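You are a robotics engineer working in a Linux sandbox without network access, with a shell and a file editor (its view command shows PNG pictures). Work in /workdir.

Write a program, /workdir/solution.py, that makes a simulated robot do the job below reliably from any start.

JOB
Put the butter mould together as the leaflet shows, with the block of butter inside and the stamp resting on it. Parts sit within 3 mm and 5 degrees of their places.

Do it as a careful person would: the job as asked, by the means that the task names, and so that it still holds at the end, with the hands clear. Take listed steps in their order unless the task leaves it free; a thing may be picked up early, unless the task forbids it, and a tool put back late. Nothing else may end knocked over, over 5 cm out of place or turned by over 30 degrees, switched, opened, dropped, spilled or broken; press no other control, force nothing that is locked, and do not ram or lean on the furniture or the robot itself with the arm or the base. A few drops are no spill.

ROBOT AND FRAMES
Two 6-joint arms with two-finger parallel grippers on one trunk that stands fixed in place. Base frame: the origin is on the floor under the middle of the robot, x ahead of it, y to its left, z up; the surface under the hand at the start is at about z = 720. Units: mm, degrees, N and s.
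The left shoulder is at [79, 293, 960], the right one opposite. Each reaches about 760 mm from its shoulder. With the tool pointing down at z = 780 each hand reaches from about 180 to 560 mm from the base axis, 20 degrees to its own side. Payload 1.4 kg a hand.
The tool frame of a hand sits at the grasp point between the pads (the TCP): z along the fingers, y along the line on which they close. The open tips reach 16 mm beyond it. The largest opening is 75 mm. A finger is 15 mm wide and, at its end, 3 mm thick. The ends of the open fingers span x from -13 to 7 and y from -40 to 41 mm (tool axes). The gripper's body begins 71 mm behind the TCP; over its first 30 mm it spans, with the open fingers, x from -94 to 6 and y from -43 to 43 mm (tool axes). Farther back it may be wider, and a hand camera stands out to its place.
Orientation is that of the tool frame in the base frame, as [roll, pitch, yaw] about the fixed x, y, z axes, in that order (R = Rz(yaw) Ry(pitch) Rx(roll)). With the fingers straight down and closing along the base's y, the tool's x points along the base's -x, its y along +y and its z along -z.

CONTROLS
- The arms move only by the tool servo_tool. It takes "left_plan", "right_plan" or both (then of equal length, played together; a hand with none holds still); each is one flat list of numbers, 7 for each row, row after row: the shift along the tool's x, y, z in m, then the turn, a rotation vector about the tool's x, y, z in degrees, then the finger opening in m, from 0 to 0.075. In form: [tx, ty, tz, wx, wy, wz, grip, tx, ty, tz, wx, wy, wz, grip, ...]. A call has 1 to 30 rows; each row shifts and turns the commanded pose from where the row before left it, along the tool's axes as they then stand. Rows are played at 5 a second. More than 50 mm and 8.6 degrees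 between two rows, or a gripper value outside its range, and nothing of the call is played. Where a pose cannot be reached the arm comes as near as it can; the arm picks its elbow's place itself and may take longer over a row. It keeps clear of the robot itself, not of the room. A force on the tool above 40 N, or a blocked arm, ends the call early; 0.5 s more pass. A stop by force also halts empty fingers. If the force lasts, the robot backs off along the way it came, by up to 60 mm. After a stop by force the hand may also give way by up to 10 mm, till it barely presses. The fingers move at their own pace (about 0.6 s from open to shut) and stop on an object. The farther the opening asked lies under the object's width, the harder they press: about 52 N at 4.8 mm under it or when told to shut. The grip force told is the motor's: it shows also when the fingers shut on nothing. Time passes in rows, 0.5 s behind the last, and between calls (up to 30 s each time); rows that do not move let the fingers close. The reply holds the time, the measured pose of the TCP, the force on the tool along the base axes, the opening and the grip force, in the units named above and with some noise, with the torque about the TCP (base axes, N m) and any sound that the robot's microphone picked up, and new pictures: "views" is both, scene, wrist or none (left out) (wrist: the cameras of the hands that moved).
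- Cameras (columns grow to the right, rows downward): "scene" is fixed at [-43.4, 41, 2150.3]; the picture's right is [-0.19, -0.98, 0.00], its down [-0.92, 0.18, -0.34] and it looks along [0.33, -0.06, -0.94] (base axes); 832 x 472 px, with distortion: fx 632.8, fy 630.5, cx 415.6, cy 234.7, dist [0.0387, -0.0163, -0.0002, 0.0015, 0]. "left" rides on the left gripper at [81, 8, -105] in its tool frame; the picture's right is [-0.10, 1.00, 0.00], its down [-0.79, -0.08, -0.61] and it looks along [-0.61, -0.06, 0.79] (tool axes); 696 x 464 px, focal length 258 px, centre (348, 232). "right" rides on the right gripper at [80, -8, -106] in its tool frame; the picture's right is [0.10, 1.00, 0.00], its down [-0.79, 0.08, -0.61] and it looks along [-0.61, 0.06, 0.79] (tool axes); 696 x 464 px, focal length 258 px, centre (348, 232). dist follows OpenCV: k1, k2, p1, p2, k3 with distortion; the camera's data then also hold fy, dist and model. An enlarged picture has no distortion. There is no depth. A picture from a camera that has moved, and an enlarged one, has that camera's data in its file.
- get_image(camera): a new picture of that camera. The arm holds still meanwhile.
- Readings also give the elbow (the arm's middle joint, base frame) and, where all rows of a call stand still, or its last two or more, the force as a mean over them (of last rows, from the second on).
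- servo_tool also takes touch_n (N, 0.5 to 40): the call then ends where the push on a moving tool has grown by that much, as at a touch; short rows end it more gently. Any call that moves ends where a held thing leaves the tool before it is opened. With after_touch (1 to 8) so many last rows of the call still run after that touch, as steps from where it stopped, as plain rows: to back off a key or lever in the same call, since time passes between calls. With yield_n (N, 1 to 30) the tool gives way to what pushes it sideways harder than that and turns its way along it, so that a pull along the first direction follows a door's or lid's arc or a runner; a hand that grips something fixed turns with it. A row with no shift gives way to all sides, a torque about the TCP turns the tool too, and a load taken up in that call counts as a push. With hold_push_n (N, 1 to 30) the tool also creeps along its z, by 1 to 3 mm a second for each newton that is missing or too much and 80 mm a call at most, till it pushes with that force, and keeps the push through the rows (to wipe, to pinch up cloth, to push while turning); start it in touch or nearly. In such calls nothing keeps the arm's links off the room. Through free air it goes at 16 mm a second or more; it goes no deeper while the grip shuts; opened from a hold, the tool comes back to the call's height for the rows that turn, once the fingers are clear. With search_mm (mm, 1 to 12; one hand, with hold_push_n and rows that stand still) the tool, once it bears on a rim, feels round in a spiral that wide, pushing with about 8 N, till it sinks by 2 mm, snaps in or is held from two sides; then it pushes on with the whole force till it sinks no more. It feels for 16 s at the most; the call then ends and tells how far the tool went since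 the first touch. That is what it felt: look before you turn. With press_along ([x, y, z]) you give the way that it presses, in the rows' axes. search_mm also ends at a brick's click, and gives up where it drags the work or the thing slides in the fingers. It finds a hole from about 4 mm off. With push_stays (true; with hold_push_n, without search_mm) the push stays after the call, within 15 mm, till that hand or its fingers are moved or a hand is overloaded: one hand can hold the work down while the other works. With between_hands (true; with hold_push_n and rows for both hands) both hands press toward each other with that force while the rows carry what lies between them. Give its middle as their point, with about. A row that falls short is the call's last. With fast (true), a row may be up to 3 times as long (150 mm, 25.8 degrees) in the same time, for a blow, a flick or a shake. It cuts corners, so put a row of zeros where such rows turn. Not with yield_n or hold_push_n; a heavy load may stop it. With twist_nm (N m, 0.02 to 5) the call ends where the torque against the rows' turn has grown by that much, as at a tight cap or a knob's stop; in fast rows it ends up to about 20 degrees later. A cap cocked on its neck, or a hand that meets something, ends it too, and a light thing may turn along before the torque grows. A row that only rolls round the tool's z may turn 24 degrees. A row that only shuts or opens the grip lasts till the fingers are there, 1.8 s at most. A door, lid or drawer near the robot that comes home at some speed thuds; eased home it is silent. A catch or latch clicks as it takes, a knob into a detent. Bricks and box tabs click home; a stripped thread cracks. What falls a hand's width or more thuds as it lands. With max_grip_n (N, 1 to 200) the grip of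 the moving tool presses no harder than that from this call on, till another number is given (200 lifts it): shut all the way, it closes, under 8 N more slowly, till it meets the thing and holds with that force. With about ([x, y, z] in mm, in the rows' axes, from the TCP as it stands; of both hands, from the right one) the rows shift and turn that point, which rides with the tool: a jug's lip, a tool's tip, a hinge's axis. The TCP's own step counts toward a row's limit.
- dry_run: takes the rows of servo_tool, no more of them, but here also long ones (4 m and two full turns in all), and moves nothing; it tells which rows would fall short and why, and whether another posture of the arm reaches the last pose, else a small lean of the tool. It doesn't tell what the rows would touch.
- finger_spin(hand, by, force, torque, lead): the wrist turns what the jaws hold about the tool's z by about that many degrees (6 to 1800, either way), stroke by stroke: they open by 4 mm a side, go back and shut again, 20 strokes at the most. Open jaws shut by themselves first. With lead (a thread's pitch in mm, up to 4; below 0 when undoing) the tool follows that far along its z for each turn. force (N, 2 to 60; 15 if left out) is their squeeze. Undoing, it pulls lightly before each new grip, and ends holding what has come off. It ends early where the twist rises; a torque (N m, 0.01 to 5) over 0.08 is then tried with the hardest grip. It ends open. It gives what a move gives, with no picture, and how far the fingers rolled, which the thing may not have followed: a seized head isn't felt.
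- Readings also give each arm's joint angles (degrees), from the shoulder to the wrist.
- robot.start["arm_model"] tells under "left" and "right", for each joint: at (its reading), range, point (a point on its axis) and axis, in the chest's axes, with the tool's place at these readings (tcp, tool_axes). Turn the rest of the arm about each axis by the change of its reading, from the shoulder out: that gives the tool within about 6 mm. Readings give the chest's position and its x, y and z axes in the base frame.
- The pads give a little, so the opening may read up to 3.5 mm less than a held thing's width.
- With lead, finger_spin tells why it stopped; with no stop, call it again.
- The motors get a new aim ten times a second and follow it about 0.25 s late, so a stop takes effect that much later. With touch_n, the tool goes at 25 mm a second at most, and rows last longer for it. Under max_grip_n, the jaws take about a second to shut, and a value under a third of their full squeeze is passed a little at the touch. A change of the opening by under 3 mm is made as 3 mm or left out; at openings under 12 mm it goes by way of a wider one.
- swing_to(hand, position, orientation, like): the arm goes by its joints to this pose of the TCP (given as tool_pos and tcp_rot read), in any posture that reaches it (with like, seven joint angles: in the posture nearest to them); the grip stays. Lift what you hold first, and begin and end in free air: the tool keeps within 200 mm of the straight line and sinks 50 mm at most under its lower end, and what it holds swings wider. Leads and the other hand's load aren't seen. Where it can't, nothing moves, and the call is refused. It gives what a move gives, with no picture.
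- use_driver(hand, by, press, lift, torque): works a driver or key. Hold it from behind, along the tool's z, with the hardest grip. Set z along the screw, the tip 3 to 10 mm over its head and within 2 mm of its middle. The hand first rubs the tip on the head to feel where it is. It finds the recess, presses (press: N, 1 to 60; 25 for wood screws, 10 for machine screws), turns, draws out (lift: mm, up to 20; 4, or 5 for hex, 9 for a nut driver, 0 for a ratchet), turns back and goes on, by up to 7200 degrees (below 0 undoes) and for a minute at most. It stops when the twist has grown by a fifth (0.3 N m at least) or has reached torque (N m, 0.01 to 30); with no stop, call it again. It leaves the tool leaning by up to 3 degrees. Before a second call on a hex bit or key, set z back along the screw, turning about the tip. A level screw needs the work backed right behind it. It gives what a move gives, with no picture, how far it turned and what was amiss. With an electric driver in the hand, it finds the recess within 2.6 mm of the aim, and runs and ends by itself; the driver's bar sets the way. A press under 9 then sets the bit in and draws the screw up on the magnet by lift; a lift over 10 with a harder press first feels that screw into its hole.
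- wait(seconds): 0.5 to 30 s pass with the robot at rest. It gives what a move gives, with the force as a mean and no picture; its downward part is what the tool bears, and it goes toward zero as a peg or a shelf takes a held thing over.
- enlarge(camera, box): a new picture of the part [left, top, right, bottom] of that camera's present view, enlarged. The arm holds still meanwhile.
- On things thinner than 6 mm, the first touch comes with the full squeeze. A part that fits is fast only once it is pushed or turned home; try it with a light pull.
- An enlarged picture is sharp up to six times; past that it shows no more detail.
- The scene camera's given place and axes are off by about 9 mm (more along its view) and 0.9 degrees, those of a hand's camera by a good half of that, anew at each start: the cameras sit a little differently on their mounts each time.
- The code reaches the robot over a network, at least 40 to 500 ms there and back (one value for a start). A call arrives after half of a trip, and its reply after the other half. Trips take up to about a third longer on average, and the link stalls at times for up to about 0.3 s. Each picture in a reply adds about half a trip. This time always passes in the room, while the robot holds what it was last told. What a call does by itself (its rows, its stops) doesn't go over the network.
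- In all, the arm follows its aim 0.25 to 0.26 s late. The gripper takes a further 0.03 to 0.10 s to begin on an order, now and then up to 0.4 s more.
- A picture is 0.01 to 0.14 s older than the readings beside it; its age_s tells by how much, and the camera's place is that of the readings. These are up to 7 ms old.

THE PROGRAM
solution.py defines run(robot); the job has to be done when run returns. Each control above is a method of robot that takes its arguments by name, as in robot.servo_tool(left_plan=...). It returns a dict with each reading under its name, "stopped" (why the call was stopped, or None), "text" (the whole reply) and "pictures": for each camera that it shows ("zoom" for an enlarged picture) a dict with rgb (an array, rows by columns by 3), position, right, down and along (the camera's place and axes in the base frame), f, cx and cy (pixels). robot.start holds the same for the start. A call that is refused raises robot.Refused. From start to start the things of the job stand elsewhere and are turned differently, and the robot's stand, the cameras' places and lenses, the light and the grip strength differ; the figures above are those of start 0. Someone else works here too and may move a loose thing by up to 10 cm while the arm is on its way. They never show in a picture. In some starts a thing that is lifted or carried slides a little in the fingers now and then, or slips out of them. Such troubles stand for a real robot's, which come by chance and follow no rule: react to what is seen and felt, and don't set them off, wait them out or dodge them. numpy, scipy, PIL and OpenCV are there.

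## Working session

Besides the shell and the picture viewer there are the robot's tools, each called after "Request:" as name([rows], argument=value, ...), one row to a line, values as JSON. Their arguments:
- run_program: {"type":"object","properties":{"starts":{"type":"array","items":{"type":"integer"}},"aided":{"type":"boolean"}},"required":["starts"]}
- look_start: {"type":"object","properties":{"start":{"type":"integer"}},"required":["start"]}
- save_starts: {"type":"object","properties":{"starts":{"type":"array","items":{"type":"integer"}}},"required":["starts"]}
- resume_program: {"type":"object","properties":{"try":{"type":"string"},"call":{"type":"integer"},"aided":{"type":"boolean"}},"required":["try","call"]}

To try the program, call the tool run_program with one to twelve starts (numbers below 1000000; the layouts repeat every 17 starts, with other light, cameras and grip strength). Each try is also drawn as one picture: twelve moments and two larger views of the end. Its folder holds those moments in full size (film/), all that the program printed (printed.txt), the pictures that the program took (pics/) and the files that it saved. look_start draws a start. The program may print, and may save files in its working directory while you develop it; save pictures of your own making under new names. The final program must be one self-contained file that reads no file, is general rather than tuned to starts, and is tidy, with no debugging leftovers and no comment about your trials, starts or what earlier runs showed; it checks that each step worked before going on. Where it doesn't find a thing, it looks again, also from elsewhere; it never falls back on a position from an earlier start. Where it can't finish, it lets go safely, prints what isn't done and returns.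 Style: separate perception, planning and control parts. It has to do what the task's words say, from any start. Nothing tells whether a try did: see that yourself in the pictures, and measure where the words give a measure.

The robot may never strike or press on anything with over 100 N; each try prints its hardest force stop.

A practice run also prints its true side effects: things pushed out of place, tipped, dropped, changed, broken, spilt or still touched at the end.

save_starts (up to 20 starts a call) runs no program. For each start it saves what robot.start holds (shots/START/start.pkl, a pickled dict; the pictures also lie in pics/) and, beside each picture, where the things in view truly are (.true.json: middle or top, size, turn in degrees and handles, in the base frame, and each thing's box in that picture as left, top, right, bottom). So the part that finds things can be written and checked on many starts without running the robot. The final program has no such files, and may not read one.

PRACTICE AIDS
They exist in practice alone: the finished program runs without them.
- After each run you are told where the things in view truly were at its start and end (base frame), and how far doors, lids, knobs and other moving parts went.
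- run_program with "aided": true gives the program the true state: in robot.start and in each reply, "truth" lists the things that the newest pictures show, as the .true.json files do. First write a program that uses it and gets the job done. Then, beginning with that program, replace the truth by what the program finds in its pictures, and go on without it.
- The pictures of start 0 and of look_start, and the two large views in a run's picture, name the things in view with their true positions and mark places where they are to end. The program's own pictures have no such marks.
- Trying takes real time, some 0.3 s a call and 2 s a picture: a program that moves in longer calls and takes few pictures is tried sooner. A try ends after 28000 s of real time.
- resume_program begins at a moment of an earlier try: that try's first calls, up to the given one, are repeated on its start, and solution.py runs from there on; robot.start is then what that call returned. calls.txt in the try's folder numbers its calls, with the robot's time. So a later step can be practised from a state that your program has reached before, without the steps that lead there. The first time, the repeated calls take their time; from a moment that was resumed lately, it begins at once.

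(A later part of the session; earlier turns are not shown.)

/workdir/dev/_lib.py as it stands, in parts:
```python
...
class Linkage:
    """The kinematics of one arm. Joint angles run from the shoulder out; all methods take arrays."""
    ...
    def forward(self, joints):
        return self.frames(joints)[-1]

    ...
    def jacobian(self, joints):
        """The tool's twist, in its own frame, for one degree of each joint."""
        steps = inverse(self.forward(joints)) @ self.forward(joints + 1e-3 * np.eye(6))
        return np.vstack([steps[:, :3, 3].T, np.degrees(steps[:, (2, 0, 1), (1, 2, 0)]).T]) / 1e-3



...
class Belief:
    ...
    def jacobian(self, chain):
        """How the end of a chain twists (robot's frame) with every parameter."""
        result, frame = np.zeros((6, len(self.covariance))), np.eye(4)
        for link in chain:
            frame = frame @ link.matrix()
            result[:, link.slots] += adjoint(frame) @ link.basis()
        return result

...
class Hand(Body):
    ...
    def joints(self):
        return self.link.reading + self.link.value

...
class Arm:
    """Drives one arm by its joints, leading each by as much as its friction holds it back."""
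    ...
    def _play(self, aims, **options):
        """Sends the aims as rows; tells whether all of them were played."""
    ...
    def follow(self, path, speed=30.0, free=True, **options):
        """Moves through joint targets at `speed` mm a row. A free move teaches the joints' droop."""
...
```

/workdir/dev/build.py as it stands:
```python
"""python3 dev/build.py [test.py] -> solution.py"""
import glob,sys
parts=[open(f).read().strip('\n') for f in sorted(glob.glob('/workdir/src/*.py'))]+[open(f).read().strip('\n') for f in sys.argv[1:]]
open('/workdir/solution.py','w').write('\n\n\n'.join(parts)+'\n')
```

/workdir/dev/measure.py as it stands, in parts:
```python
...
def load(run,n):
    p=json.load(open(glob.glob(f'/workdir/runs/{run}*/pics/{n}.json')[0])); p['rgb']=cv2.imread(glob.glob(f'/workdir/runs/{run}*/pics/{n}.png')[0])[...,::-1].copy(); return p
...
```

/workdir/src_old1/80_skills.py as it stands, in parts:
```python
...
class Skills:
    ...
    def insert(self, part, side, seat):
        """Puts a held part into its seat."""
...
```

```bash
cd /workdir && cat > /tmp/t.py <<'E'
import sys,pickle; sys.path.insert(0,'/workdir/dev')
from offline import *
M=[m for m in pickle.load(open(sys.argv[1]+'/moves.pkl','rb')) if 'q' in m and m['side']=='left']
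f=lambda a,p='%5.2f':' '.join(p%x for x in a)
T=[];D=[]
for m in M:
    L=Linkage(m['side']); R=L.forward(m['q'])[:3,:3]; J=L.jacobian(m['q'])
    tau=-(np.degrees(J[:3]).T@(R.T@m['force'])/1000+J[3:].T@(R.T@m['torque'])); T.append(tau); D.append(m['aim']-m['q'])
    if m['call']<214 or m['call'] in(229,235): print(m['call'],'q',f(m['q'][1:5],'%3.0f'),''.join('-0+'[int(d)+1] for d in m['dir']),'aim-q',f(D[-1]),'tau',f(tau),'step',f(m['path'][-1]-(m['path'][-2] if len(m['path'])>1 else m['q0']),'%4.1f'))
T=np.array(T);D=np.array(D)
for j in range(6):
    p=np.polyfit(D[:,j],T[:,j],1); print(j,'K %.1f Nm/rad'%(p[0]*57.3),'off %.2f'%p[1],'res deg %.2f'%(np.std(T[:,j]-np.polyval(p,D[:,j]))/abs(p[0])))
E
python3 /tmp/t.py runs/017_start2
```

```text
167 q  19 132 -21 100 +++-++ aim-q  0.07  1.23  0.63 -1.09  0.77  0.75 tau -0.38  0.36  0.33  0.14  0.15 -0.00 step -0.0 -0.0  0.0  0.0  0.0  0.0
169 q  27 127 -25  98 -+---- aim-q -0.39  1.37 -1.25 -1.47 -0.57 -0.50 tau  0.17  0.30 -0.09 -0.05 -0.10  0.01 step -0.8  3.8 -2.2 -2.3 -0.7 -0.6
171 q  29 127 -27  99 +++-+- aim-q  0.09  1.29  0.68 -1.10  0.63 -0.57 tau -0.08  0.43  0.36  0.16  0.04 -0.01 step  0.0  1.3  0.2 -1.5  0.0  0.0
172 q  35 124 -30  99 -+---- aim-q -0.57  1.53 -1.29 -1.45 -1.00 -0.83 tau -0.10  0.12 -0.48 -0.23  0.01 -0.02 step -0.3  3.0 -1.6 -1.3 -0.3 -0.1
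176 q  29 123 -25  98 ---+-- aim-q -0.21 -1.67 -0.98  0.50 -0.18 -0.49 tau -0.08 -0.76 -0.63 -0.30  0.05 -0.04 step  0.0 -2.3 -0.4  2.7  0.0  0.0
178 q  56  55  18  98 ++-+-- aim-q -0.00  1.91 -2.10  1.19 -0.08 -0.98 tau -0.18  0.23 -0.70 -0.75 -0.01 -0.01 step  0.0  0.0  0.0 -0.0  0.0  0.0
181 q  51  74  -5  91 -++--+ aim-q -0.36  1.18  0.83 -1.26 -0.53  0.80 tau -0.00  0.80  0.80  0.41 -0.03  0.00 step  0.0  0.6  0.5 -1.2  0.0  0.0
182 q  50  75  -4  92 +++-++ aim-q  0.41  1.17  1.20 -1.81  0.84  0.80 tau  0.36  0.25  0.36  0.16 -0.05  0.04 step  0.0  0.6  0.5 -1.2  0.0  0.0
185 q  51  75  -6  91 +++--+ aim-q  0.41  1.54  0.96 -1.69 -0.52  0.70 tau  0.16  0.38  0.11 -0.01 -0.04 -0.01 step  0.0  0.7  0.5 -1.1  0.0  0.0
186 q  51  76  -7  91 +++--+ aim-q  0.30  1.63  0.33 -0.87 -0.52  0.68 tau  0.54  0.55  0.45  0.19 -0.18  0.06 step  0.0  0.7  0.5 -1.1  0.0  0.0
187 q  51  75  -6  91 -++--+ aim-q -0.25  1.45  1.09 -1.58 -0.51  0.67 tau -0.36  0.27  0.17  0.05  0.08  0.01 step  0.0  0.7  0.5 -1.1  0.0  0.0
188 q  51  76  -7  91 +++--+ aim-q  0.28  1.42  0.67 -1.20 -0.51  0.60 tau  0.37  0.54  0.55  0.26 -0.13  0.02 step  0.0  0.7  0.5 -1.1  0.0  0.0
189 q  51  75  -6  92 -++--+ aim-q -0.25  1.23  1.07 -1.67 -0.54  0.66 tau -0.01  0.16 -0.01 -0.05 -0.02  0.03 step  0.0  0.7  0.5 -1.1  0.0  0.0
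193 q  58  59   9  98 ++-+++ aim-q  0.40  2.38 -1.38  1.93  0.96  0.78 tau -0.46  1.11 -0.04 -0.37  0.05  0.06 step  0.2  0.6 -0.8  0.3  1.7  1.4
196 q  58  55  14  98 +--+++ aim-q  0.29 -2.62 -0.56  0.36  0.57  0.68 tau -0.01 -0.81 -0.12  0.19  0.06 -0.01 step  0.0 -1.5 -2.7  4.2  0.0 -0.0
199 q  51  75  -7 108 +++-+- aim-q  0.22  1.27  0.25 -0.66  0.94 -0.66 tau  0.39  0.17  0.27  0.14 -0.07 -0.02 step  0.0  0.6  0.5 -1.2  0.0  0.0
200 q  51  74  -6 107 -++--- aim-q -0.37  1.22  0.51 -1.05 -0.45 -0.67 tau -0.40  0.27  0.29  0.14  0.08 -0.06 step  0.0  0.6  0.5 -1.2  0.0  0.0
203 q  52  72  -4 107 -++--+ aim-q -0.34  1.55  0.07 -0.79 -0.33  0.76 tau  0.37  0.83  0.50  0.19 -0.15  0.08 step  0.0  0.6  0.5 -1.1  0.0  0.0
204 q  52  72  -3 108 +++-++ aim-q  0.18  1.67  0.05 -0.82  0.62  0.55 tau -0.11  0.22  0.19  0.07  0.01  0.02 step  0.0  0.6  0.5 -1.1  0.0  0.0
205 q  53  71  -3 107 -++--- aim-q -0.33  1.41  1.13 -1.53 -0.53 -0.63 tau -0.04  1.13  0.70  0.27 -0.05  0.00 step  0.0  0.6  0.5 -1.1  0.0  0.0
206 q  53  72  -3 108 +++-+- aim-q  0.15  1.40  0.42 -0.99  0.45 -0.63 tau  0.80  0.37  0.37  0.16 -0.19  0.02 step  0.0  0.6  0.5 -1.1  0.0  0.0
209 q  53  72  -3 107 +++--- aim-q  0.16  1.63  0.17 -1.20 -0.69 -0.61 tau -0.08  0.05 -0.10 -0.09 -0.03 -0.04 step  0.0  0.6  0.5 -1.1  0.0  0.0
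210 q  53  71  -3 107 -++--- aim-q -0.35  1.66  0.72 -1.31 -0.39 -0.50 tau -0.35  0.36  0.40  0.20  0.08 -0.03 step  0.0  0.6  0.5 -1.1  0.0  0.0
211 q  53  71  -3 107 +++-++ aim-q  0.17  1.73  0.77 -1.52  0.81  0.78 tau -0.32  0.55  0.35  0.11  0.07  0.03 step  0.0  0.6  0.5 -1.1  0.0  0.0
212 q  53  72  -3 107 -++--+ aim-q -0.36  1.74  0.37 -1.07 -0.48  0.70 tau -0.16  0.43  0.32  0.13  0.03  0.04 step  0.0  0.6  0.5 -1.1  0.0  0.0
213 q  53  72  -3 108 +++-++ aim-q  0.16  1.78  0.33 -0.93  0.63  0.59 tau  0.32  0.39  0.54  0.28 -0.02 -0.00 step  0.0  0.6  0.5 -1.1  0.0  0.0
229 q  67  30  35  92 +-+--+ aim-q  0.24 -1.17  2.27 -1.82 -0.61  0.71 tau -0.03 -0.30  0.18  0.45 -0.01  0.03 step  0.0 -0.3  2.2 -1.9  0.0  0.0
235 q  67  36  32  92 --+--- aim-q -0.43 -1.61 -1.26 -0.04 -0.77 -0.57 tau  0.03  0.78  1.25  1.17 -0.04 -0.05 step  0.0 -0.3  2.1 -1.9  0.0  0.0
0 K 16.3 Nm/rad off 0.05 res deg 0.97
1 K 9.9 Nm/rad off 0.16 res deg 2.49
2 K 11.8 Nm/rad off 0.26 res deg 2.01
3 K -9.6 Nm/rad off 0.08 res deg 2.15
4 K 1.1 Nm/rad off -0.02 res deg 4.14
5 K 2.2 Nm/rad off -0.00 res deg 0.65
```

```bash
cd /workdir && cat > dev/x_joint.py <<'E'
import pickle
def run(robot):
    arm=Arm(robot,'left'); R=[]
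    def rec(tag): R.append((tag,arm.aim.copy(),arm.joints.copy(),np.delete(arm.reply['left_joint angles'],2),arm.reply['time_s']))
    q=np.array([10,40,75,-6,91,0.])
    arm.follow([np.array([10,15,92,30,90,0.]),q]); rec('go')
    for j,n in ((2,20),(3,18),(1,28)):
        for sign in (1,-1):
            for k in range(n+(4 if sign<0 else 0)):
                arm._play([arm.aim+sign*0.15*np.eye(6)[j]]); rec('ramp%d'%j)
    up=np.array([0,-0.7,-0.5,1.2,0,0])
    for tag,k,speed in (('s5',1,5),('s2',1,1.5),('long',2.5,5)):
        for _ in range(8):
            arm.follow([q+k*up,q],speed,False); rec(tag)
            if tag=='s5': arm._play([arm.aim]*3); rec('rest')
    pickle.dump(R,open('R.pkl','wb'))
E
python3 dev/build.py dev/x_joint.py
```

```text
(no output)
```

Request:
run_program(starts=[2], aided=true)

```text
start 2: the program ran to its end; ended at 203 s after 177 calls; force stops 0; side effects: none; picture: runs/018_start2/film.png
truly, at the start (base frame, mm): butter mould base middle [629.0, -29.0, 731.0], turned -108.0 degrees; grooved side board middle [780.0, 175.0, 763.0], turned -167.0 degrees; dark end board middle [510.0, 117.0, 758.0], turned -97.0 degrees; grooved side board middle [762.0, 253.0, 763.0], turned -167.0 degrees; dark end board middle [517.0, 177.0, 758.0], turned -97.0 degrees; mould hoop middle [400.0, -368.0, 728.0], turned 131.0 degrees; block of cold butter middle [364.0, -94.0, 751.0], turned -41.0 degrees; butter stamp middle [207.0, -198.0, 749.0], turned -137.0 degrees; butter slab middle [328.0, -35.0, 725.0], turned -122.0 degrees; short board rack middle [513.0, 147.0, 732.0], turned -7.0 degrees
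truly, at the end (base frame, mm): butter mould base middle [629.0, -29.0, 731.0], turned -108.0 degrees; grooved side board middle [780.0, 175.0, 763.0], turned -167.0 degrees; dark end board middle [510.0, 117.0, 758.0], turned -97.0 degrees; grooved side board middle [762.0, 253.0, 763.0], turned -167.0 degrees; dark end board middle [517.0, 177.0, 758.0], turned -97.0 degrees; mould hoop middle [400.0, -368.0, 728.0], turned 131.0 degrees; block of cold butter middle [364.0, -94.0, 751.0], turned -41.0 degrees; butter stamp middle [207.0, -198.0, 749.0], turned -137.0 degrees; butter slab middle [328.0, -35.0, 725.0], turned -122.0 degrees; long board rack middle [771.0, 214.0, 732.0], turned -167.0 degrees; short board rack middle [513.0, 147.0, 732.0], turned -7.0 degrees
```

```bash
cd /workdir && ls && wc -l src/*.py dev/*.py && ls runs | tail -20
```

```text
dev
old
pics
runs
shots
solution.py
src
src_old1
start0
    10 src/00_head.py
   101 src/10_geometry.py
    61 src/20_shape.py
    51 src/22_linkage.py
    46 src/24_hand.py
    20 src/25_room.py
   170 src/26_parts.py
   255 src/30_fit.py
   103 src/35_detect.py
   343 src/40_world.py
    64 src/60_routes.py
   254 src/62_plan.py
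    95 src/70_arm.py
   242 src/80_skills.py
   110 src/90_job.py
  1953 dev/_lib.py
    53 dev/basic.py
     4 dev/build.py
    33 dev/colours.py
     7 dev/ed.py
    25 dev/fingers.py
    40 dev/fingers2.py
   111 dev/harness.py
    67 dev/kb.py
    30 dev/kin.py
    20 dev/kp.py
     6 dev/lay.py
    18 dev/laydraw.py
     1 dev/layouts.py
    32 dev/meas1.py
    68 dev/measure.py
    13 dev/mont.py
     8 dev/moves.py
    39 dev/offline.py
     8 dev/t8.py
    10 dev/t_cal.py
    15 dev/t_cand.py
    22 dev/t_detect.py
    18 dev/t_ins.py
    12 dev/t_leaf.py
    17 dev/t_leaf2.py
    46 dev/t_plan.py
    39 dev/t_prec.py
    19 dev/t_prec2.py
    19 dev/t_prec3.py
     9 dev/t_survey.py
     7 dev/truth.py
    16 dev/x_joint.py
  4710 total
012_start24
012_start25
012_start26
012_start27
012_start28
013_start29
013_start30
013_start31
013_start32
013_start33
014_start1
015_start0
015_start2
015_start3
015_start5
015_start6
015_start9
016_start2
017_start2
018_start2
```

```bash
cd /workdir && cat src/00_head.py src/10_geometry.py src/20_shape.py src/22_linkage.py
```

```text
import collections
import dataclasses
import functools
import itertools
import math

import cv2
import numpy as np
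from scipy.spatial import ConvexHull
from scipy.spatial.transform import Rotation
# ----------------------------------------------------------------------------
# Geometry
# ----------------------------------------------------------------------------

def pose(rotation=np.eye(3), position=(0, 0, 0)):
    """A 4 x 4 rigid transform, or an array of them."""
    matrix = np.zeros(np.broadcast_shapes(np.shape(rotation)[:-2], np.shape(position)[:-1]) + (4, 4))
    matrix[..., :3, :3], matrix[..., :3, 3], matrix[..., 3, 3] = rotation, position, 1
    return matrix


def shift(x=0.0, y=0.0, z=0.0):
    return pose(position=np.stack(np.broadcast_arrays(x, y, z), axis=-1))


def turn(axis, degrees):
    """A turn about the x, y or z axis."""
    i, j = {"x": (1, 2), "y": (2, 0), "z": (0, 1)}[axis]
    cos, sin = np.cos(np.radians(degrees)), np.sin(np.radians(degrees))
    matrix = np.broadcast_to(np.eye(4), np.shape(degrees) + (4, 4)).copy()
    matrix[..., i, i], matrix[..., i, j], matrix[..., j, i], matrix[..., j, j] = cos, -sin, sin, cos
    return matrix


def inverse(matrix):
    back = np.swapaxes(matrix[..., :3, :3], -1, -2)
    return pose(back, -(back @ matrix[..., :3, 3:])[..., 0])


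def apply(matrix, points):
    origin = matrix[..., :3, 3] if matrix.ndim == 2 else matrix[..., None, :3, 3]
    return np.asarray(points, float) @ np.swapaxes(matrix[..., :3, :3], -1, -2) + origin


def from_twist(twist):
    """The transform of a shift (mm) and a rotation vector (degrees)."""
    return pose(cv2.Rodrigues(np.radians(np.asarray(twist[3:], float)))[0], twist[:3])


def to_twist(matrix):
    return np.r_[matrix[:3, 3], Rotation.from_matrix(matrix[:3, :3]).as_rotvec(degrees=True)]


def adjoint(matrix):
    """Carries small twists from the frame `matrix` to the frame it is given in."""
    x, y, z = np.radians(matrix[:3, 3])
    result = np.zeros((6, 6))
    result[:3, :3] = result[3:, 3:] = matrix[:3, :3]
    result[:3, 3:] = np.array([[0, -z, y], [z, 0, -x], [-y, x, 0]]) @ matrix[:3, :3]
    return result


def between(start, end, fraction):
    return start @ from_twist(to_twist(inverse(start) @ end) * fraction)


def heading(matrix):
    return math.degrees(math.atan2(matrix[1, 0], matrix[0, 0]))


def tilt(matrix):
    return math.degrees(math.acos(np.clip(matrix[2, 2], -1, 1)))


def box(x, y, z):
    """A box from its three (low, high) ranges; a single number is a centred width."""
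    return np.array([(-r / 2, r / 2) if np.isscalar(r) else sorted(r) for r in (x, y, z)], float).T


def box_corners(boxes):
    picks = np.array(list(itertools.product((0, 1), repeat=3)))
    return np.asarray(boxes)[..., picks, [0, 1, 2]]


def box_distance(boxes, points):
    """The distance of each point from the nearest box (negative inside)."""
    beyond = np.maximum(boxes[:, 0] - points[:, None], points[:, None] - boxes[:, 1])
    outside = np.linalg.norm(np.maximum(beyond, 0), axis=2)
    return (outside + np.minimum(beyond.max(axis=2), 0)).min(axis=1)


def fill_with_balls(boxes):
    """Balls (x, y, z, radius) that fill some boxes."""
    balls = []
    for low, high in boxes:
        radius = (high - low).min() / 2
        spans = [np.linspace(a + radius, b - radius, 1 + math.ceil((b - a - 2 * radius) / max(1.5 * radius, 14)))
                 for a, b in zip(low, high)]
        balls += [centre + (radius,) for centre in itertools.product(*spans)]
    return np.array(balls)


def rays_blocked(boxes, eye, points):
    """Which of the sight lines from `eye` to `points` pass through a box."""
    step = points - eye
    step[np.abs(step) < 1e-9] = 1e-9
    ends = (boxes - eye)[None] / step[:, None, None]
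    enter, leave = ends.min(axis=2).max(axis=2), ends.max(axis=2).min(axis=2)
    return ((enter < leave) & (enter < 1) & (leave > 0)).any(axis=1)


# ----------------------------------------------------------------------------
# Models of the robot and of the parts
# ----------------------------------------------------------------------------

class Shape:
    """A solid made of boxes, with points sampled along its edges. A knob is round and dark, and gives no edges."""

    def __init__(self, boxes, knob=(), radius=0.0, spacing=4.0):
        self.boxes, self.knob = np.array(boxes), np.array(knob)
        self.solid = np.array(list(boxes) + list(knob))
        self.radius, self.spacing = radius, spacing
        self.corners = box_corners(self.solid).reshape(-1, 3)
        self.balls = fill_with_balls(self.solid)
        samples = [sample for axis in range(3) for sample in self._edges_along(axis, spacing)]
        self.points, self.along, self.face_a, self.face_b, self.convex, self.edge = (
            np.array(column) for column in zip(*samples))
        self.edge = np.unique(self.edge, axis=0, return_inverse=True)[1].ravel()

    def squeezed(self, axis, width):
        """The same shape, pressed together along one axis."""
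        boxes, sides = self.boxes.copy(), self.boxes[..., axis]
        boxes[..., axis] = sides.mean() + (sides - sides.mean()) * min(width / np.ptp(sides), 1)
        return Shape(boxes, self.knob, self.radius, self.spacing)

    def _edges_along(self, axis, spacing):
        """Where one, or three, of the four quadrants round a grid line are solid, it is an edge."""
        along, across, upward = np.roll(np.eye(3), -axis, axis=0)
        cuts = [np.unique(self.boxes @ direction) for direction in (along, across, upward)]
        signs = np.array([(1, 1), (1, -1), (-1, 1), (-1, -1)])
        for b, c in itertools.product(cuts[1], cuts[2]):
            origin = b * across + c * upward
            probes = origin + 0.01 * signs @ np.array([across, upward])
            spans = [(low, high, tuple(box_distance(self.boxes, probes + along * (low + high) / 2) < 0))
                     for low, high in zip(cuts[0], cuts[0][1:])]
            for filled, run in itertools.groupby(spans, key=lambda span: span[2]):
                if sum(filled) not in (1, 3):
                    continue
                run, convex = list(run), sum(filled) == 1
                low, high = run[0][0] + self.radius + 1, run[-1][1] - self.radius - 1
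                out = -signs[filled.index(True)] if convex else signs[filled.index(False)]
                count = max(2, round((high - low) / spacing))
                for t in low + (np.arange(count) + 0.5) / count * (high - low):
                    yield origin + t * along, along, out[0] * across, out[1] * upward, convex, (axis, b, c, low)

    def edges_from(self, eye):
        """The edge samples that face `eye`: their indices, their places, and which are outline."""
        rays = eye - self.points
        front_a, front_b = (rays * self.face_a).sum(1) > 0, (rays * self.face_b).sum(1) > 0
        facing = np.where(self.convex, front_a | front_b, front_a & front_b)
        outline, points = front_a != front_b, self.points
        if self.radius:
            bisector = self.face_a + self.face_b
            sideways = np.cross(rays, self.along)
            sideways *= np.sign((sideways * bisector).sum(1, keepdims=True))
            normal = np.where(outline[:, None], sideways, bisector)
            normal /= np.linalg.norm(normal, axis=1, keepdims=True) + 1e-9
            points = points + self.radius * (normal - bisector)
        index = np.flatnonzero(facing)
        return index, points[index], outline[index]


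class Linkage:
    """The kinematics of one arm. Joint angles run from the shoulder out; all methods take arrays."""

    UPPER_ARM, FOREARM, WRIST, SHOULDER_OFFSET, STRAIGHT_ELBOW = 264.0, 252.25, 74.0, 20.0, 13.76
    TOOL = shift(44.0, 0.0, 166.27)
    LOW = np.array([-148, -88, 22, -88, 2, -118.0])
    HIGH = np.array([173, 118, 175, 88, 178, 118.0])

    def __init__(self, side):
        self.sign = 1 if side == "right" else -1
        self.root = np.array([60, -300 * self.sign, 960.0])

    def frames(self, joints):
        """Frames at the shoulder, the elbow, the forearm's end, the wrist and the tool; z runs along each link."""
        q = np.moveaxis(np.asarray(joints, float), -1, 0)
        shoulder = shift(*self.root) @ turn("z", self.sign * q[0]) @ shift(self.SHOULDER_OFFSET) @ turn("y", q[1])
        elbow = shoulder @ shift(z=self.UPPER_ARM) @ turn("y", q[2] - self.STRAIGHT_ELBOW)
        knuckle = elbow @ shift(z=self.FOREARM) @ turn("y", q[3] + self.STRAIGHT_ELBOW)
        wrist = knuckle @ shift(z=self.WRIST) @ turn("x", self.sign * (q[4] - 90))
        return shoulder, elbow, knuckle, wrist, wrist @ turn("z", self.sign * q[5]) @ self.TOOL

    def forward(self, joints):
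        return self.frames(joints)[-1]

    def inverse(self, tool, spare=0.0):
        """The joint angles for a tool pose; beyond reach, those of the arm `spare` mm short of straight."""
        wrist = tool @ inverse(self.TOOL)
        x, y, z = np.moveaxis(wrist[..., :3, 3] - self.root, -1, 0)
        azimuth = np.degrees(np.arctan2(y, x))
        local = turn("z", -azimuth) @ wrist
        pitch = np.arctan2(local[..., 0, 2], local[..., 2, 2]) % (2 * math.pi)
        sideways = -np.degrees(np.arcsin(np.clip(local[..., 1, 2], -1, 1)))
        roll = np.degrees(np.arctan2(local[..., 1, 0], local[..., 1, 1]))
        out, up = np.hypot(x, y) - self.SHOULDER_OFFSET - self.WRIST * np.sin(pitch), z - self.WRIST * np.cos(pitch)
        a, b = self.UPPER_ARM, self.FOREARM
        span = np.minimum(np.hypot(out, up), a + b - spare)
        bend = np.arccos(np.clip((span ** 2 - a * a - b * b) / (2 * a * b), -1, 1))
        lean = np.degrees(np.arctan2(out, up) - np.arctan2(b * np.sin(bend), a + b * np.cos(bend)))
        elbow = np.degrees(bend) + self.STRAIGHT_ELBOW
        return np.stack([self.sign * azimuth, lean, elbow, np.degrees(pitch) - lean - elbow,
                         90 + self.sign * sideways, self.sign * roll], axis=-1)

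    def margin(self, joints):
        """How many degrees the tightest joint is from the end of its range."""
        return np.minimum(joints - self.LOW, self.HIGH - joints).min(axis=-1)

    def jacobian(self, joints):
        """The tool's twist, in its own frame, for one degree of each joint."""
        steps = inverse(self.forward(joints)) @ self.forward(joints + 1e-3 * np.eye(6))
        return np.vstack([steps[:, :3, 3].T, np.degrees(steps[:, (2, 0, 1), (1, 2, 0)]).T]) / 1e-3
```

```bash
cd /workdir && cat src/24_hand.py src/25_room.py src/26_parts.py
```

```text
TABLE = 720.0
FULL_OPENING = 75.0
DOWN = pose(np.diag([-1.0, 1.0, -1.0]))
PAD = np.array([-3.0, 0.0, 6.0])

# A finger in the tool's frame, from its tip back: z, the x of its back edge, and its thickness.
FINGER = np.array([(16, -4.8, 2.5), (11, -9.4, 3.5), (6, -14.0, 4.4), (0, -18.9, 5.5), (-8, -23.9, 6.8),
                   (-14, -27.7, 8.7), (-20, -31.6, 11.3), (-30, -41, 15.5), (-40, -56, 19.7), (-50, -72, 26),
                   (-60, -95, 32)])
FINGER_FRONT = 6.0
HAND_BODY = [box((-95, 7), 96, (-90, -60)), box((-74, -14), 60, (-200, -90))]
HAND_CAMERA = [box((-14, 78), 24, (-122, -106)), box((74, 102), 42, (-128, -100))]
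ARM_LINKS = [box(84, 76, (-40, 300)), box(84, 76, (-40, 288)), box((-100, 36), 68, (-30, 106))]


def finger_boxes(opening):
    return [box((back, FINGER_FRONT + 1), (sign * opening / 2, sign * (opening / 2 + thickness + 0.5)), (low, high + 0.5))
            for sign in (1, -1) for (high, _, _), (low, back, thickness) in zip(FINGER, FINGER[1:])]


FINGER_BALLS = np.array([(x, sign * thickness / 2, min(z, 16 - thickness / 2), thickness / 2)
                         for sign in (1, -1) for z, back, thickness in FINGER
                         for x in np.linspace(back + thickness / 2, FINGER_FRONT - thickness / 2, 4)])
HAND_BALLS = np.vstack([FINGER_BALLS, fill_with_balls(HAND_BODY + HAND_CAMERA) + (0, 0, 0, 3)])
HAND_BALL_SIDES = np.r_[np.sign(FINGER_BALLS[:, 1]), np.zeros(len(HAND_BALLS) - len(FINGER_BALLS))]
LINK_BALLS = [fill_with_balls([link]) + (0, 0, 0, 6) for link in ARM_LINKS]


class FingerOutline:
    """The outline of the two fingers as their own camera sees it; it serves as a Shape."""

    radius = 0.0

    def __init__(self, opening):
        back = [(x, 0, z) for z, x, _ in FINGER[:7]]
        front = [(FINGER_FRONT, 0, FINGER[0, 0])] + [(FINGER_FRONT, thickness, z) for z, _, thickness in FINGER[:9]]
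        pieces = np.array([pair for line in (back, front) for pair in zip(line, line[1:])]) + (0, opening / 2, 0)
        pieces = np.vstack([pieces, pieces * (1, -1, 1)])
        self.edge = np.repeat(np.arange(len(pieces)), 3)
        self.along = (pieces[:, 1] - pieces[:, 0])[self.edge]
        self.points = pieces[self.edge, 0] + self.along * np.tile((0.2, 0.5, 0.8), len(pieces))[:, None]
        self.face_a = self.face_b = np.zeros_like(self.points)

    def edges_from(self, eye):
        return np.arange(len(self.points)), self.points, np.ones(len(self.points), bool)

def placed_balls(frames, balls):
    centres = apply(frames, balls[..., :3])
    return np.concatenate([centres, np.broadcast_to(balls[..., 3:], centres.shape[:-1] + (1,))], axis=-1)


def hand_balls(tools, openings):
    apart = np.multiply.outer(np.multiply.outer(openings, HAND_BALL_SIDES / 2), (0, 1, 0, 0))
    return placed_balls(tools, HAND_BALLS + apart)


def clearance(balls, solids, enough=60.0):
    """For each set of balls, the gap to the nearest solid. A solid is a pose and its boxes."""
    flat = balls.reshape(-1, 4)
    gaps = np.full(len(flat), enough)
    for frame, boxes in solids:
        local = apply(inverse(frame), flat[:, :3])
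        beyond = np.maximum(boxes[:, 0].min(axis=0) - local, local - boxes[:, 1].max(axis=0)).max(axis=1)
        near = np.flatnonzero(beyond - flat[:, 3] < gaps)
        gaps[near] = np.minimum(gaps[near], box_distance(boxes, local[near]) - flat[near, 3])
    return gaps.reshape(balls.shape[:-1]).min(axis=-1, initial=enough)
# Each material's colours from full light to deep shade, where the table looks like TABLE_COLOUR, and their scatter.
Material = collections.namedtuple("Material", "shades scatter")
TABLE_COLOUR = (160, 134, 104)
TABLE_TOP = Material(((185, 157, 124), TABLE_COLOUR, (120, 97, 70)), 3.5)
PALE_WOOD = Material(((265, 220, 165), (225, 182, 132), (180, 138, 85), (110, 78, 36)), 6)
RACK_WOOD = Material(((205, 165, 116), (159, 124, 80), (106, 76, 34), (70, 45, 10)), 5)
ORANGE_WOOD = Material(((230, 170, 116), (160, 102, 42), (115, 68, 15), (80, 44, 5)), 7)
DARK_WOOD = Material(((135, 100, 86), (105, 66, 40), (81, 45, 12), (52, 27, 4)), 7)
RED = Material(((220, 100, 90), (150, 55, 42), (80, 16, 4)), 14)
YELLOW = Material(((278, 258, 180), (235, 215, 130), (200, 180, 80), (150, 124, 44)), 10)
WHITE = Material(((290, 285, 272), (225, 215, 200), (175, 167, 155)), 7)
BROWN_INK = Material(((200, 150, 90), (140, 80, 35), (100, 35, 20)), 14)
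MATERIALS = (TABLE_TOP, PALE_WOOD, RACK_WOOD, ORANGE_WOOD, DARK_WOOD, RED, YELLOW, WHITE, BROWN_INK)

Grasps = collections.namedtuple("Grasps", "tools width cost")
PITCHES = range(-60, 61, 10)
ROLL_SHARES = np.array([0, -0.5, 0.5, -1, 1])
ROLL_COSTS = 1.5 * ROLL_SHARES ** 2


def pinches(spots, roll=0.0, rest=np.eye(4)):
    """Tool poses in a part's frame, for spots (x, y, z, yaw, width, cost) where the pads meet it as it lies at `rest`.

    A pitch leans the hand within the pads' plane. Each grasp has a row of rolls, which lean it across; the part follows
    the pads as they shut, so it is always held as by the first of the row.
    """
    rows = np.array([spot + way for spot in spots for way in itertools.product((0, 180), PITCHES)], float)
    x, y, z, yaw, width, cost, flip, pitch = rows.T
    upright, lean = inverse(rest) @ shift(x, y, z) @ turn("z", yaw + flip) @ DOWN, turn("y", pitch) @ shift(*-PAD)
    return Grasps(upright[:, None] @ turn("x", roll * ROLL_SHARES) @ lean[:, None], width, cost + (pitch / 30) ** 2)


def slanted(grasps):
    """Makes each roll a grasp of its own, for a thing that stays flat on the table under a light grip."""
    return Grasps(grasps.tools.reshape(-1, 1, 4, 4), np.repeat(grasps.width, len(ROLL_SHARES)),
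                  np.add.outer(grasps.cost, ROLL_COSTS).ravel())


def joined(*sets):
    return Grasps(*map(np.concatenate, zip(*sets)))


@dataclasses.dataclass(eq=False)
class Fit:
    """How a part goes into the mould. Poses are in the base's frame."""

    seats: tuple                # its places; each lists the poses that are as good as one another
    slack: tuple                # how loosely it sits there (mm, degrees)
    rim: float                  # how far above its seat it first meets the mould
    corner: tuple               # the corner of its underside that goes in first
    entry: tuple                # rows of: that corner's offset (out along x, out along y, up), then pitch, roll and yaw
    press: float = 6.0          # how far beyond the seat the soft arm is sent to press it home
    drop: float = 0.0           # how far above the seat the fingers have to let go of it


@dataclasses.dataclass(eq=False)
class Kind:
    """A sort of thing. Its frame lies in the middle of its underside, with x along its length."""

    name: str
    shape: Shape
    material: Material
    grasps: Grasps = None
    fit: Fit = None
    rests: tuple = (np.eye(4),)     # the ways in which it can lie on the table
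    play: float = 24.0              # how much wider than the part the fingers open to take it
    force: float = 200.0            # the most that they may squeeze it
    soft: bool = False              # whether it gives in the grip
    hold: tuple = (1, 0.3, 1, 0.4, 1, 0.4)      # how loosely it sits between the pads (mm, degrees)
    marks: tuple = ()               # another material, and the boxes where it shows


def frame_boxes(outer, inner, heights):
    """Four walls round a rectangular opening."""
    return ([box(outer[0], (sign * inner[1] / 2, sign * outer[1] / 2), heights) for sign in (1, -1)]
            + [box((sign * inner[0] / 2, sign * outer[0] / 2), outer[1], heights) for sign in (1, -1)])


def rack_shape(length, width, spacing, gap):
    rails = [box(length, (centre + sign * gap, centre + sign * (gap + 7)), (0, 24))
             for centre in (spacing, -spacing) for sign in (1, -1)]
    return Shape([box(length, width, (0, RACK_FLOOR))] + rails)


def both_ways(seat):
    return seat, seat @ turn("z", 180)


def on_side(width, height):
    return shift(0, -height / 2, width / 2) @ turn("x", -90)


def on_end(length, height):
    return tuple(shift(-sign * height / 2, 0, length / 2) @ turn("y", sign * 90) for sign in (1, -1))


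RACK_FLOOR, SLOT_FLOOR, BASE_TOP = 8.0, 12.0, 22.0

BASE = Kind(
    "base",
    Shape([box(230, 140, (0, SLOT_FLOOR)), box(230, 54, (0, BASE_TOP))] + frame_boxes((230, 140), (161, 80), (0, BASE_TOP))),
    PALE_WOOD,
    pinches([(x, y, 25, 0, width, (x / 50) ** 2 + abs(y) / 30) for x in (-60, -30, 0, 30, 60)
             for y, width in ((0, 54), (55, 30), (-55, 30))]),
    play=9.0)
SIDE_BOARD = Kind(
    "side board",
    Shape([box(131.6, (-1, 6), (0, 70)), box(93, 12, (0, 70))]
          + [box((sign * 57.5, sign * end), 12, (0, height)) for sign in (1, -1) for end, height in ((65.8, 70), (80, 54))]),
    ORANGE_WOOD,
    joined(pinches([(sign * x, 0, z, 0, 12, (x / 45) ** 2) for x, z in ((20, 55), (36, 55), (55, 55), (68, 44))
                    for sign in (1, -1)] + [(0, 0, 55, 0, 12, 0)], 6),
           pinches([(x, 0, 14, 0, 70, 0) for x in (-30, 0, 30)], rest=on_side(12, 70))),
    Fit(seats=tuple((turn("z", yaw) @ shift(0, 33.5, SLOT_FLOOR),) for yaw in (0, 180)),
        slack=(0.35, 0.35, 0.15, 1.0, 0.1, 0.15), rim=10.0, corner=(80, 6),
        entry=((-6, -3, 13, 4, 8, 0), (-6, -3, 5, 4, 8, 0), (-6, 4, 3, 4, 8, 0), (-6, 2, 1, 4, 0, 0), (4, 0, 0, 4, 0, 0),
               (3, 0, -3, 0, 0, 0))),
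    rests=(np.eye(4), on_side(12, 70), *on_end(160, 54)))
END_BOARD = Kind(
    "end board",
    Shape([box(64, 10, (0, 60))], spacing=3.0),
    DARK_WOOD,
    joined(pinches([(x, 0, z, 0, 10, (x / 12) ** 2 + (z - 46) / 8) for x in (-8, -4, 0, 4, 8) for z in (46, 53)], 6),
           pinches([(0, y, 12, 90, 64, 0) for y in (0, 12)], rest=on_side(10, 60))),
    Fit(seats=tuple(both_ways(shift(x, 0, BASE_TOP) @ turn("z", 90)) for x in (52, -52)),
        slack=(0.5, 0.5, 0.15, 0.4, 0.2, 0.4), rim=60.0, corner=(32, 5),
        entry=((-2, -3, 63, 8, 8, 0), (-2, -3, 55, 8, 8, 0), (-2, 3, 52, 8, 8, 0), (0, 1, 50, 8, 0, 0), (1.5, 0, 48, 0, 0, 2),
               (1.5, 0, 47, 0, 0, -2), (0.5, 0, 45, 0, 0, 0))),
    rests=(np.eye(4), on_side(10, 60)))
HOOP = Kind(
    "hoop",
    Shape(frame_boxes((158, 104), (134.5, 80.5), (0, 16))),
    RED,
    pinches([(x, y, z, 90, 11.75, (y / 12) ** 2 + (z - 14) / 4) for x in (73.1, -73.1) for y in (-8, 0, 8) for z in (14, 17)], 14),
    Fit(seats=(both_ways(shift(z=SLOT_FLOOR + 54)),), slack=(1.0, 0.7, 0.2, 0.2, 0.2, 0.4), rim=16.0, corner=(67.25, 40.25),
        entry=((3, 4, 19, 2, 5, 0), (3, 4, 10, 2, 5, 0), (-3, -3, 8, 2, 5, 0), (-2, -2, 4, 0, 0, 0), (0, 0, -3, 0, 0, 0))),
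    play=18.0)
BUTTER = Kind(
    "butter",
    Shape([box(88, 50, (0, 46))], radius=3.0, spacing=3.0),
    YELLOW,
    joined(pinches([(x, 0, 45, 0, 50, (x / 10) ** 2) for x in (-10, 0, 10)], 8),
           pinches([(x, 0, 35, 0, 46, 1) for x in (-10, 0, 10)], rest=on_side(50, 46))),
    Fit(seats=(both_ways(shift(z=BASE_TOP)),), slack=(1.8, 1.5, 0.5, 0.5, 0.5, 1.5), rim=60.0, corner=(44, 25),
        entry=((0, 0, 64, 0, 0, 0), (0, 0, 45, 0, 0, 0), (0, 0, 28, 0, 0, 0)), press=0.0, drop=28.0),
    rests=(np.eye(4), on_side(50, 46), *on_end(88, 46)), play=25.0, force=5.0, soft=True,
    hold=(1.2, 0.3, 1.2, 0.5, 3, 0.5))
STAMP = Kind(
    "stamp",
    Shape([box(91, 52, (0, 10))], knob=[box(24, 24, (10, 58)), box(16, 30, (10, 58)), box(30, 16, (10, 58))], spacing=3.0),
    PALE_WOOD,
    pinches([(0, 0, 48, yaw, 30, 0) for yaw in range(0, 180, 15)]),
    Fit(seats=(both_ways(shift(z=BASE_TOP + 46)),), slack=(1.0, 1.0, 0.8, 0.6, 0.6, 1.0), rim=14.0, corner=(45.5, 26),
        entry=((-2, -2, 17, 3, 5, 0), (-2, -2, 9, 3, 5, 0), (2.5, 2.5, 7, 3, 5, 0), (1.5, 1.5, 4, 0, 0, 0), (0, 0, -1, 0, 0, 0)),
        press=3.0),
    rests=(np.eye(4), shift(0, -20, 27.7) @ turn("x", -105)), play=28.0, hold=(1, 0.3, 1, 0.4, 1, 1),
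    marks=(DARK_WOOD, [box(20, 20, (26, 56))]))
LONG_RACK = Kind("long rack", rack_shape(130, 124, 40, 7), RACK_WOOD,
                 slanted(pinches([(x, y, 23.5, 0, 28, (x / 50) ** 2) for x in (-45, -22, 0, 22, 45) for y in (40, -40)], 9)),
                 play=20.0, force=15.0)
SHORT_RACK = Kind("short rack", rack_shape(80, 104, 30, 6), RACK_WOOD,
                  slanted(pinches([(x, y, 23.5, 0, 26, (x / 30) ** 2) for x in (-22, 0, 22) for y in (30, -30)], 9)),
                  play=20.0, force=15.0)
SLAB = Kind("slab", Shape([box(140, 100, (0, 10))]), WHITE)
LEAFLET = Kind("leaflet", Shape([box(420, (0, 2), (0, 305))], spacing=8.0), WHITE, rests=(turn("x", -30),),
               marks=(BROWN_INK, [box((x - 24, x + 24), (0, 1), (z - 12, z + 12))
                                  for x, z in ((-151, 192), (-51, 202), (50, 78), (152, 66))]))

RACKS = {LONG_RACK: (SIDE_BOARD, 40), SHORT_RACK: (END_BOARD, 30)}
STEPS = (SIDE_BOARD, END_BOARD, HOOP, BUTTER, STAMP)
```

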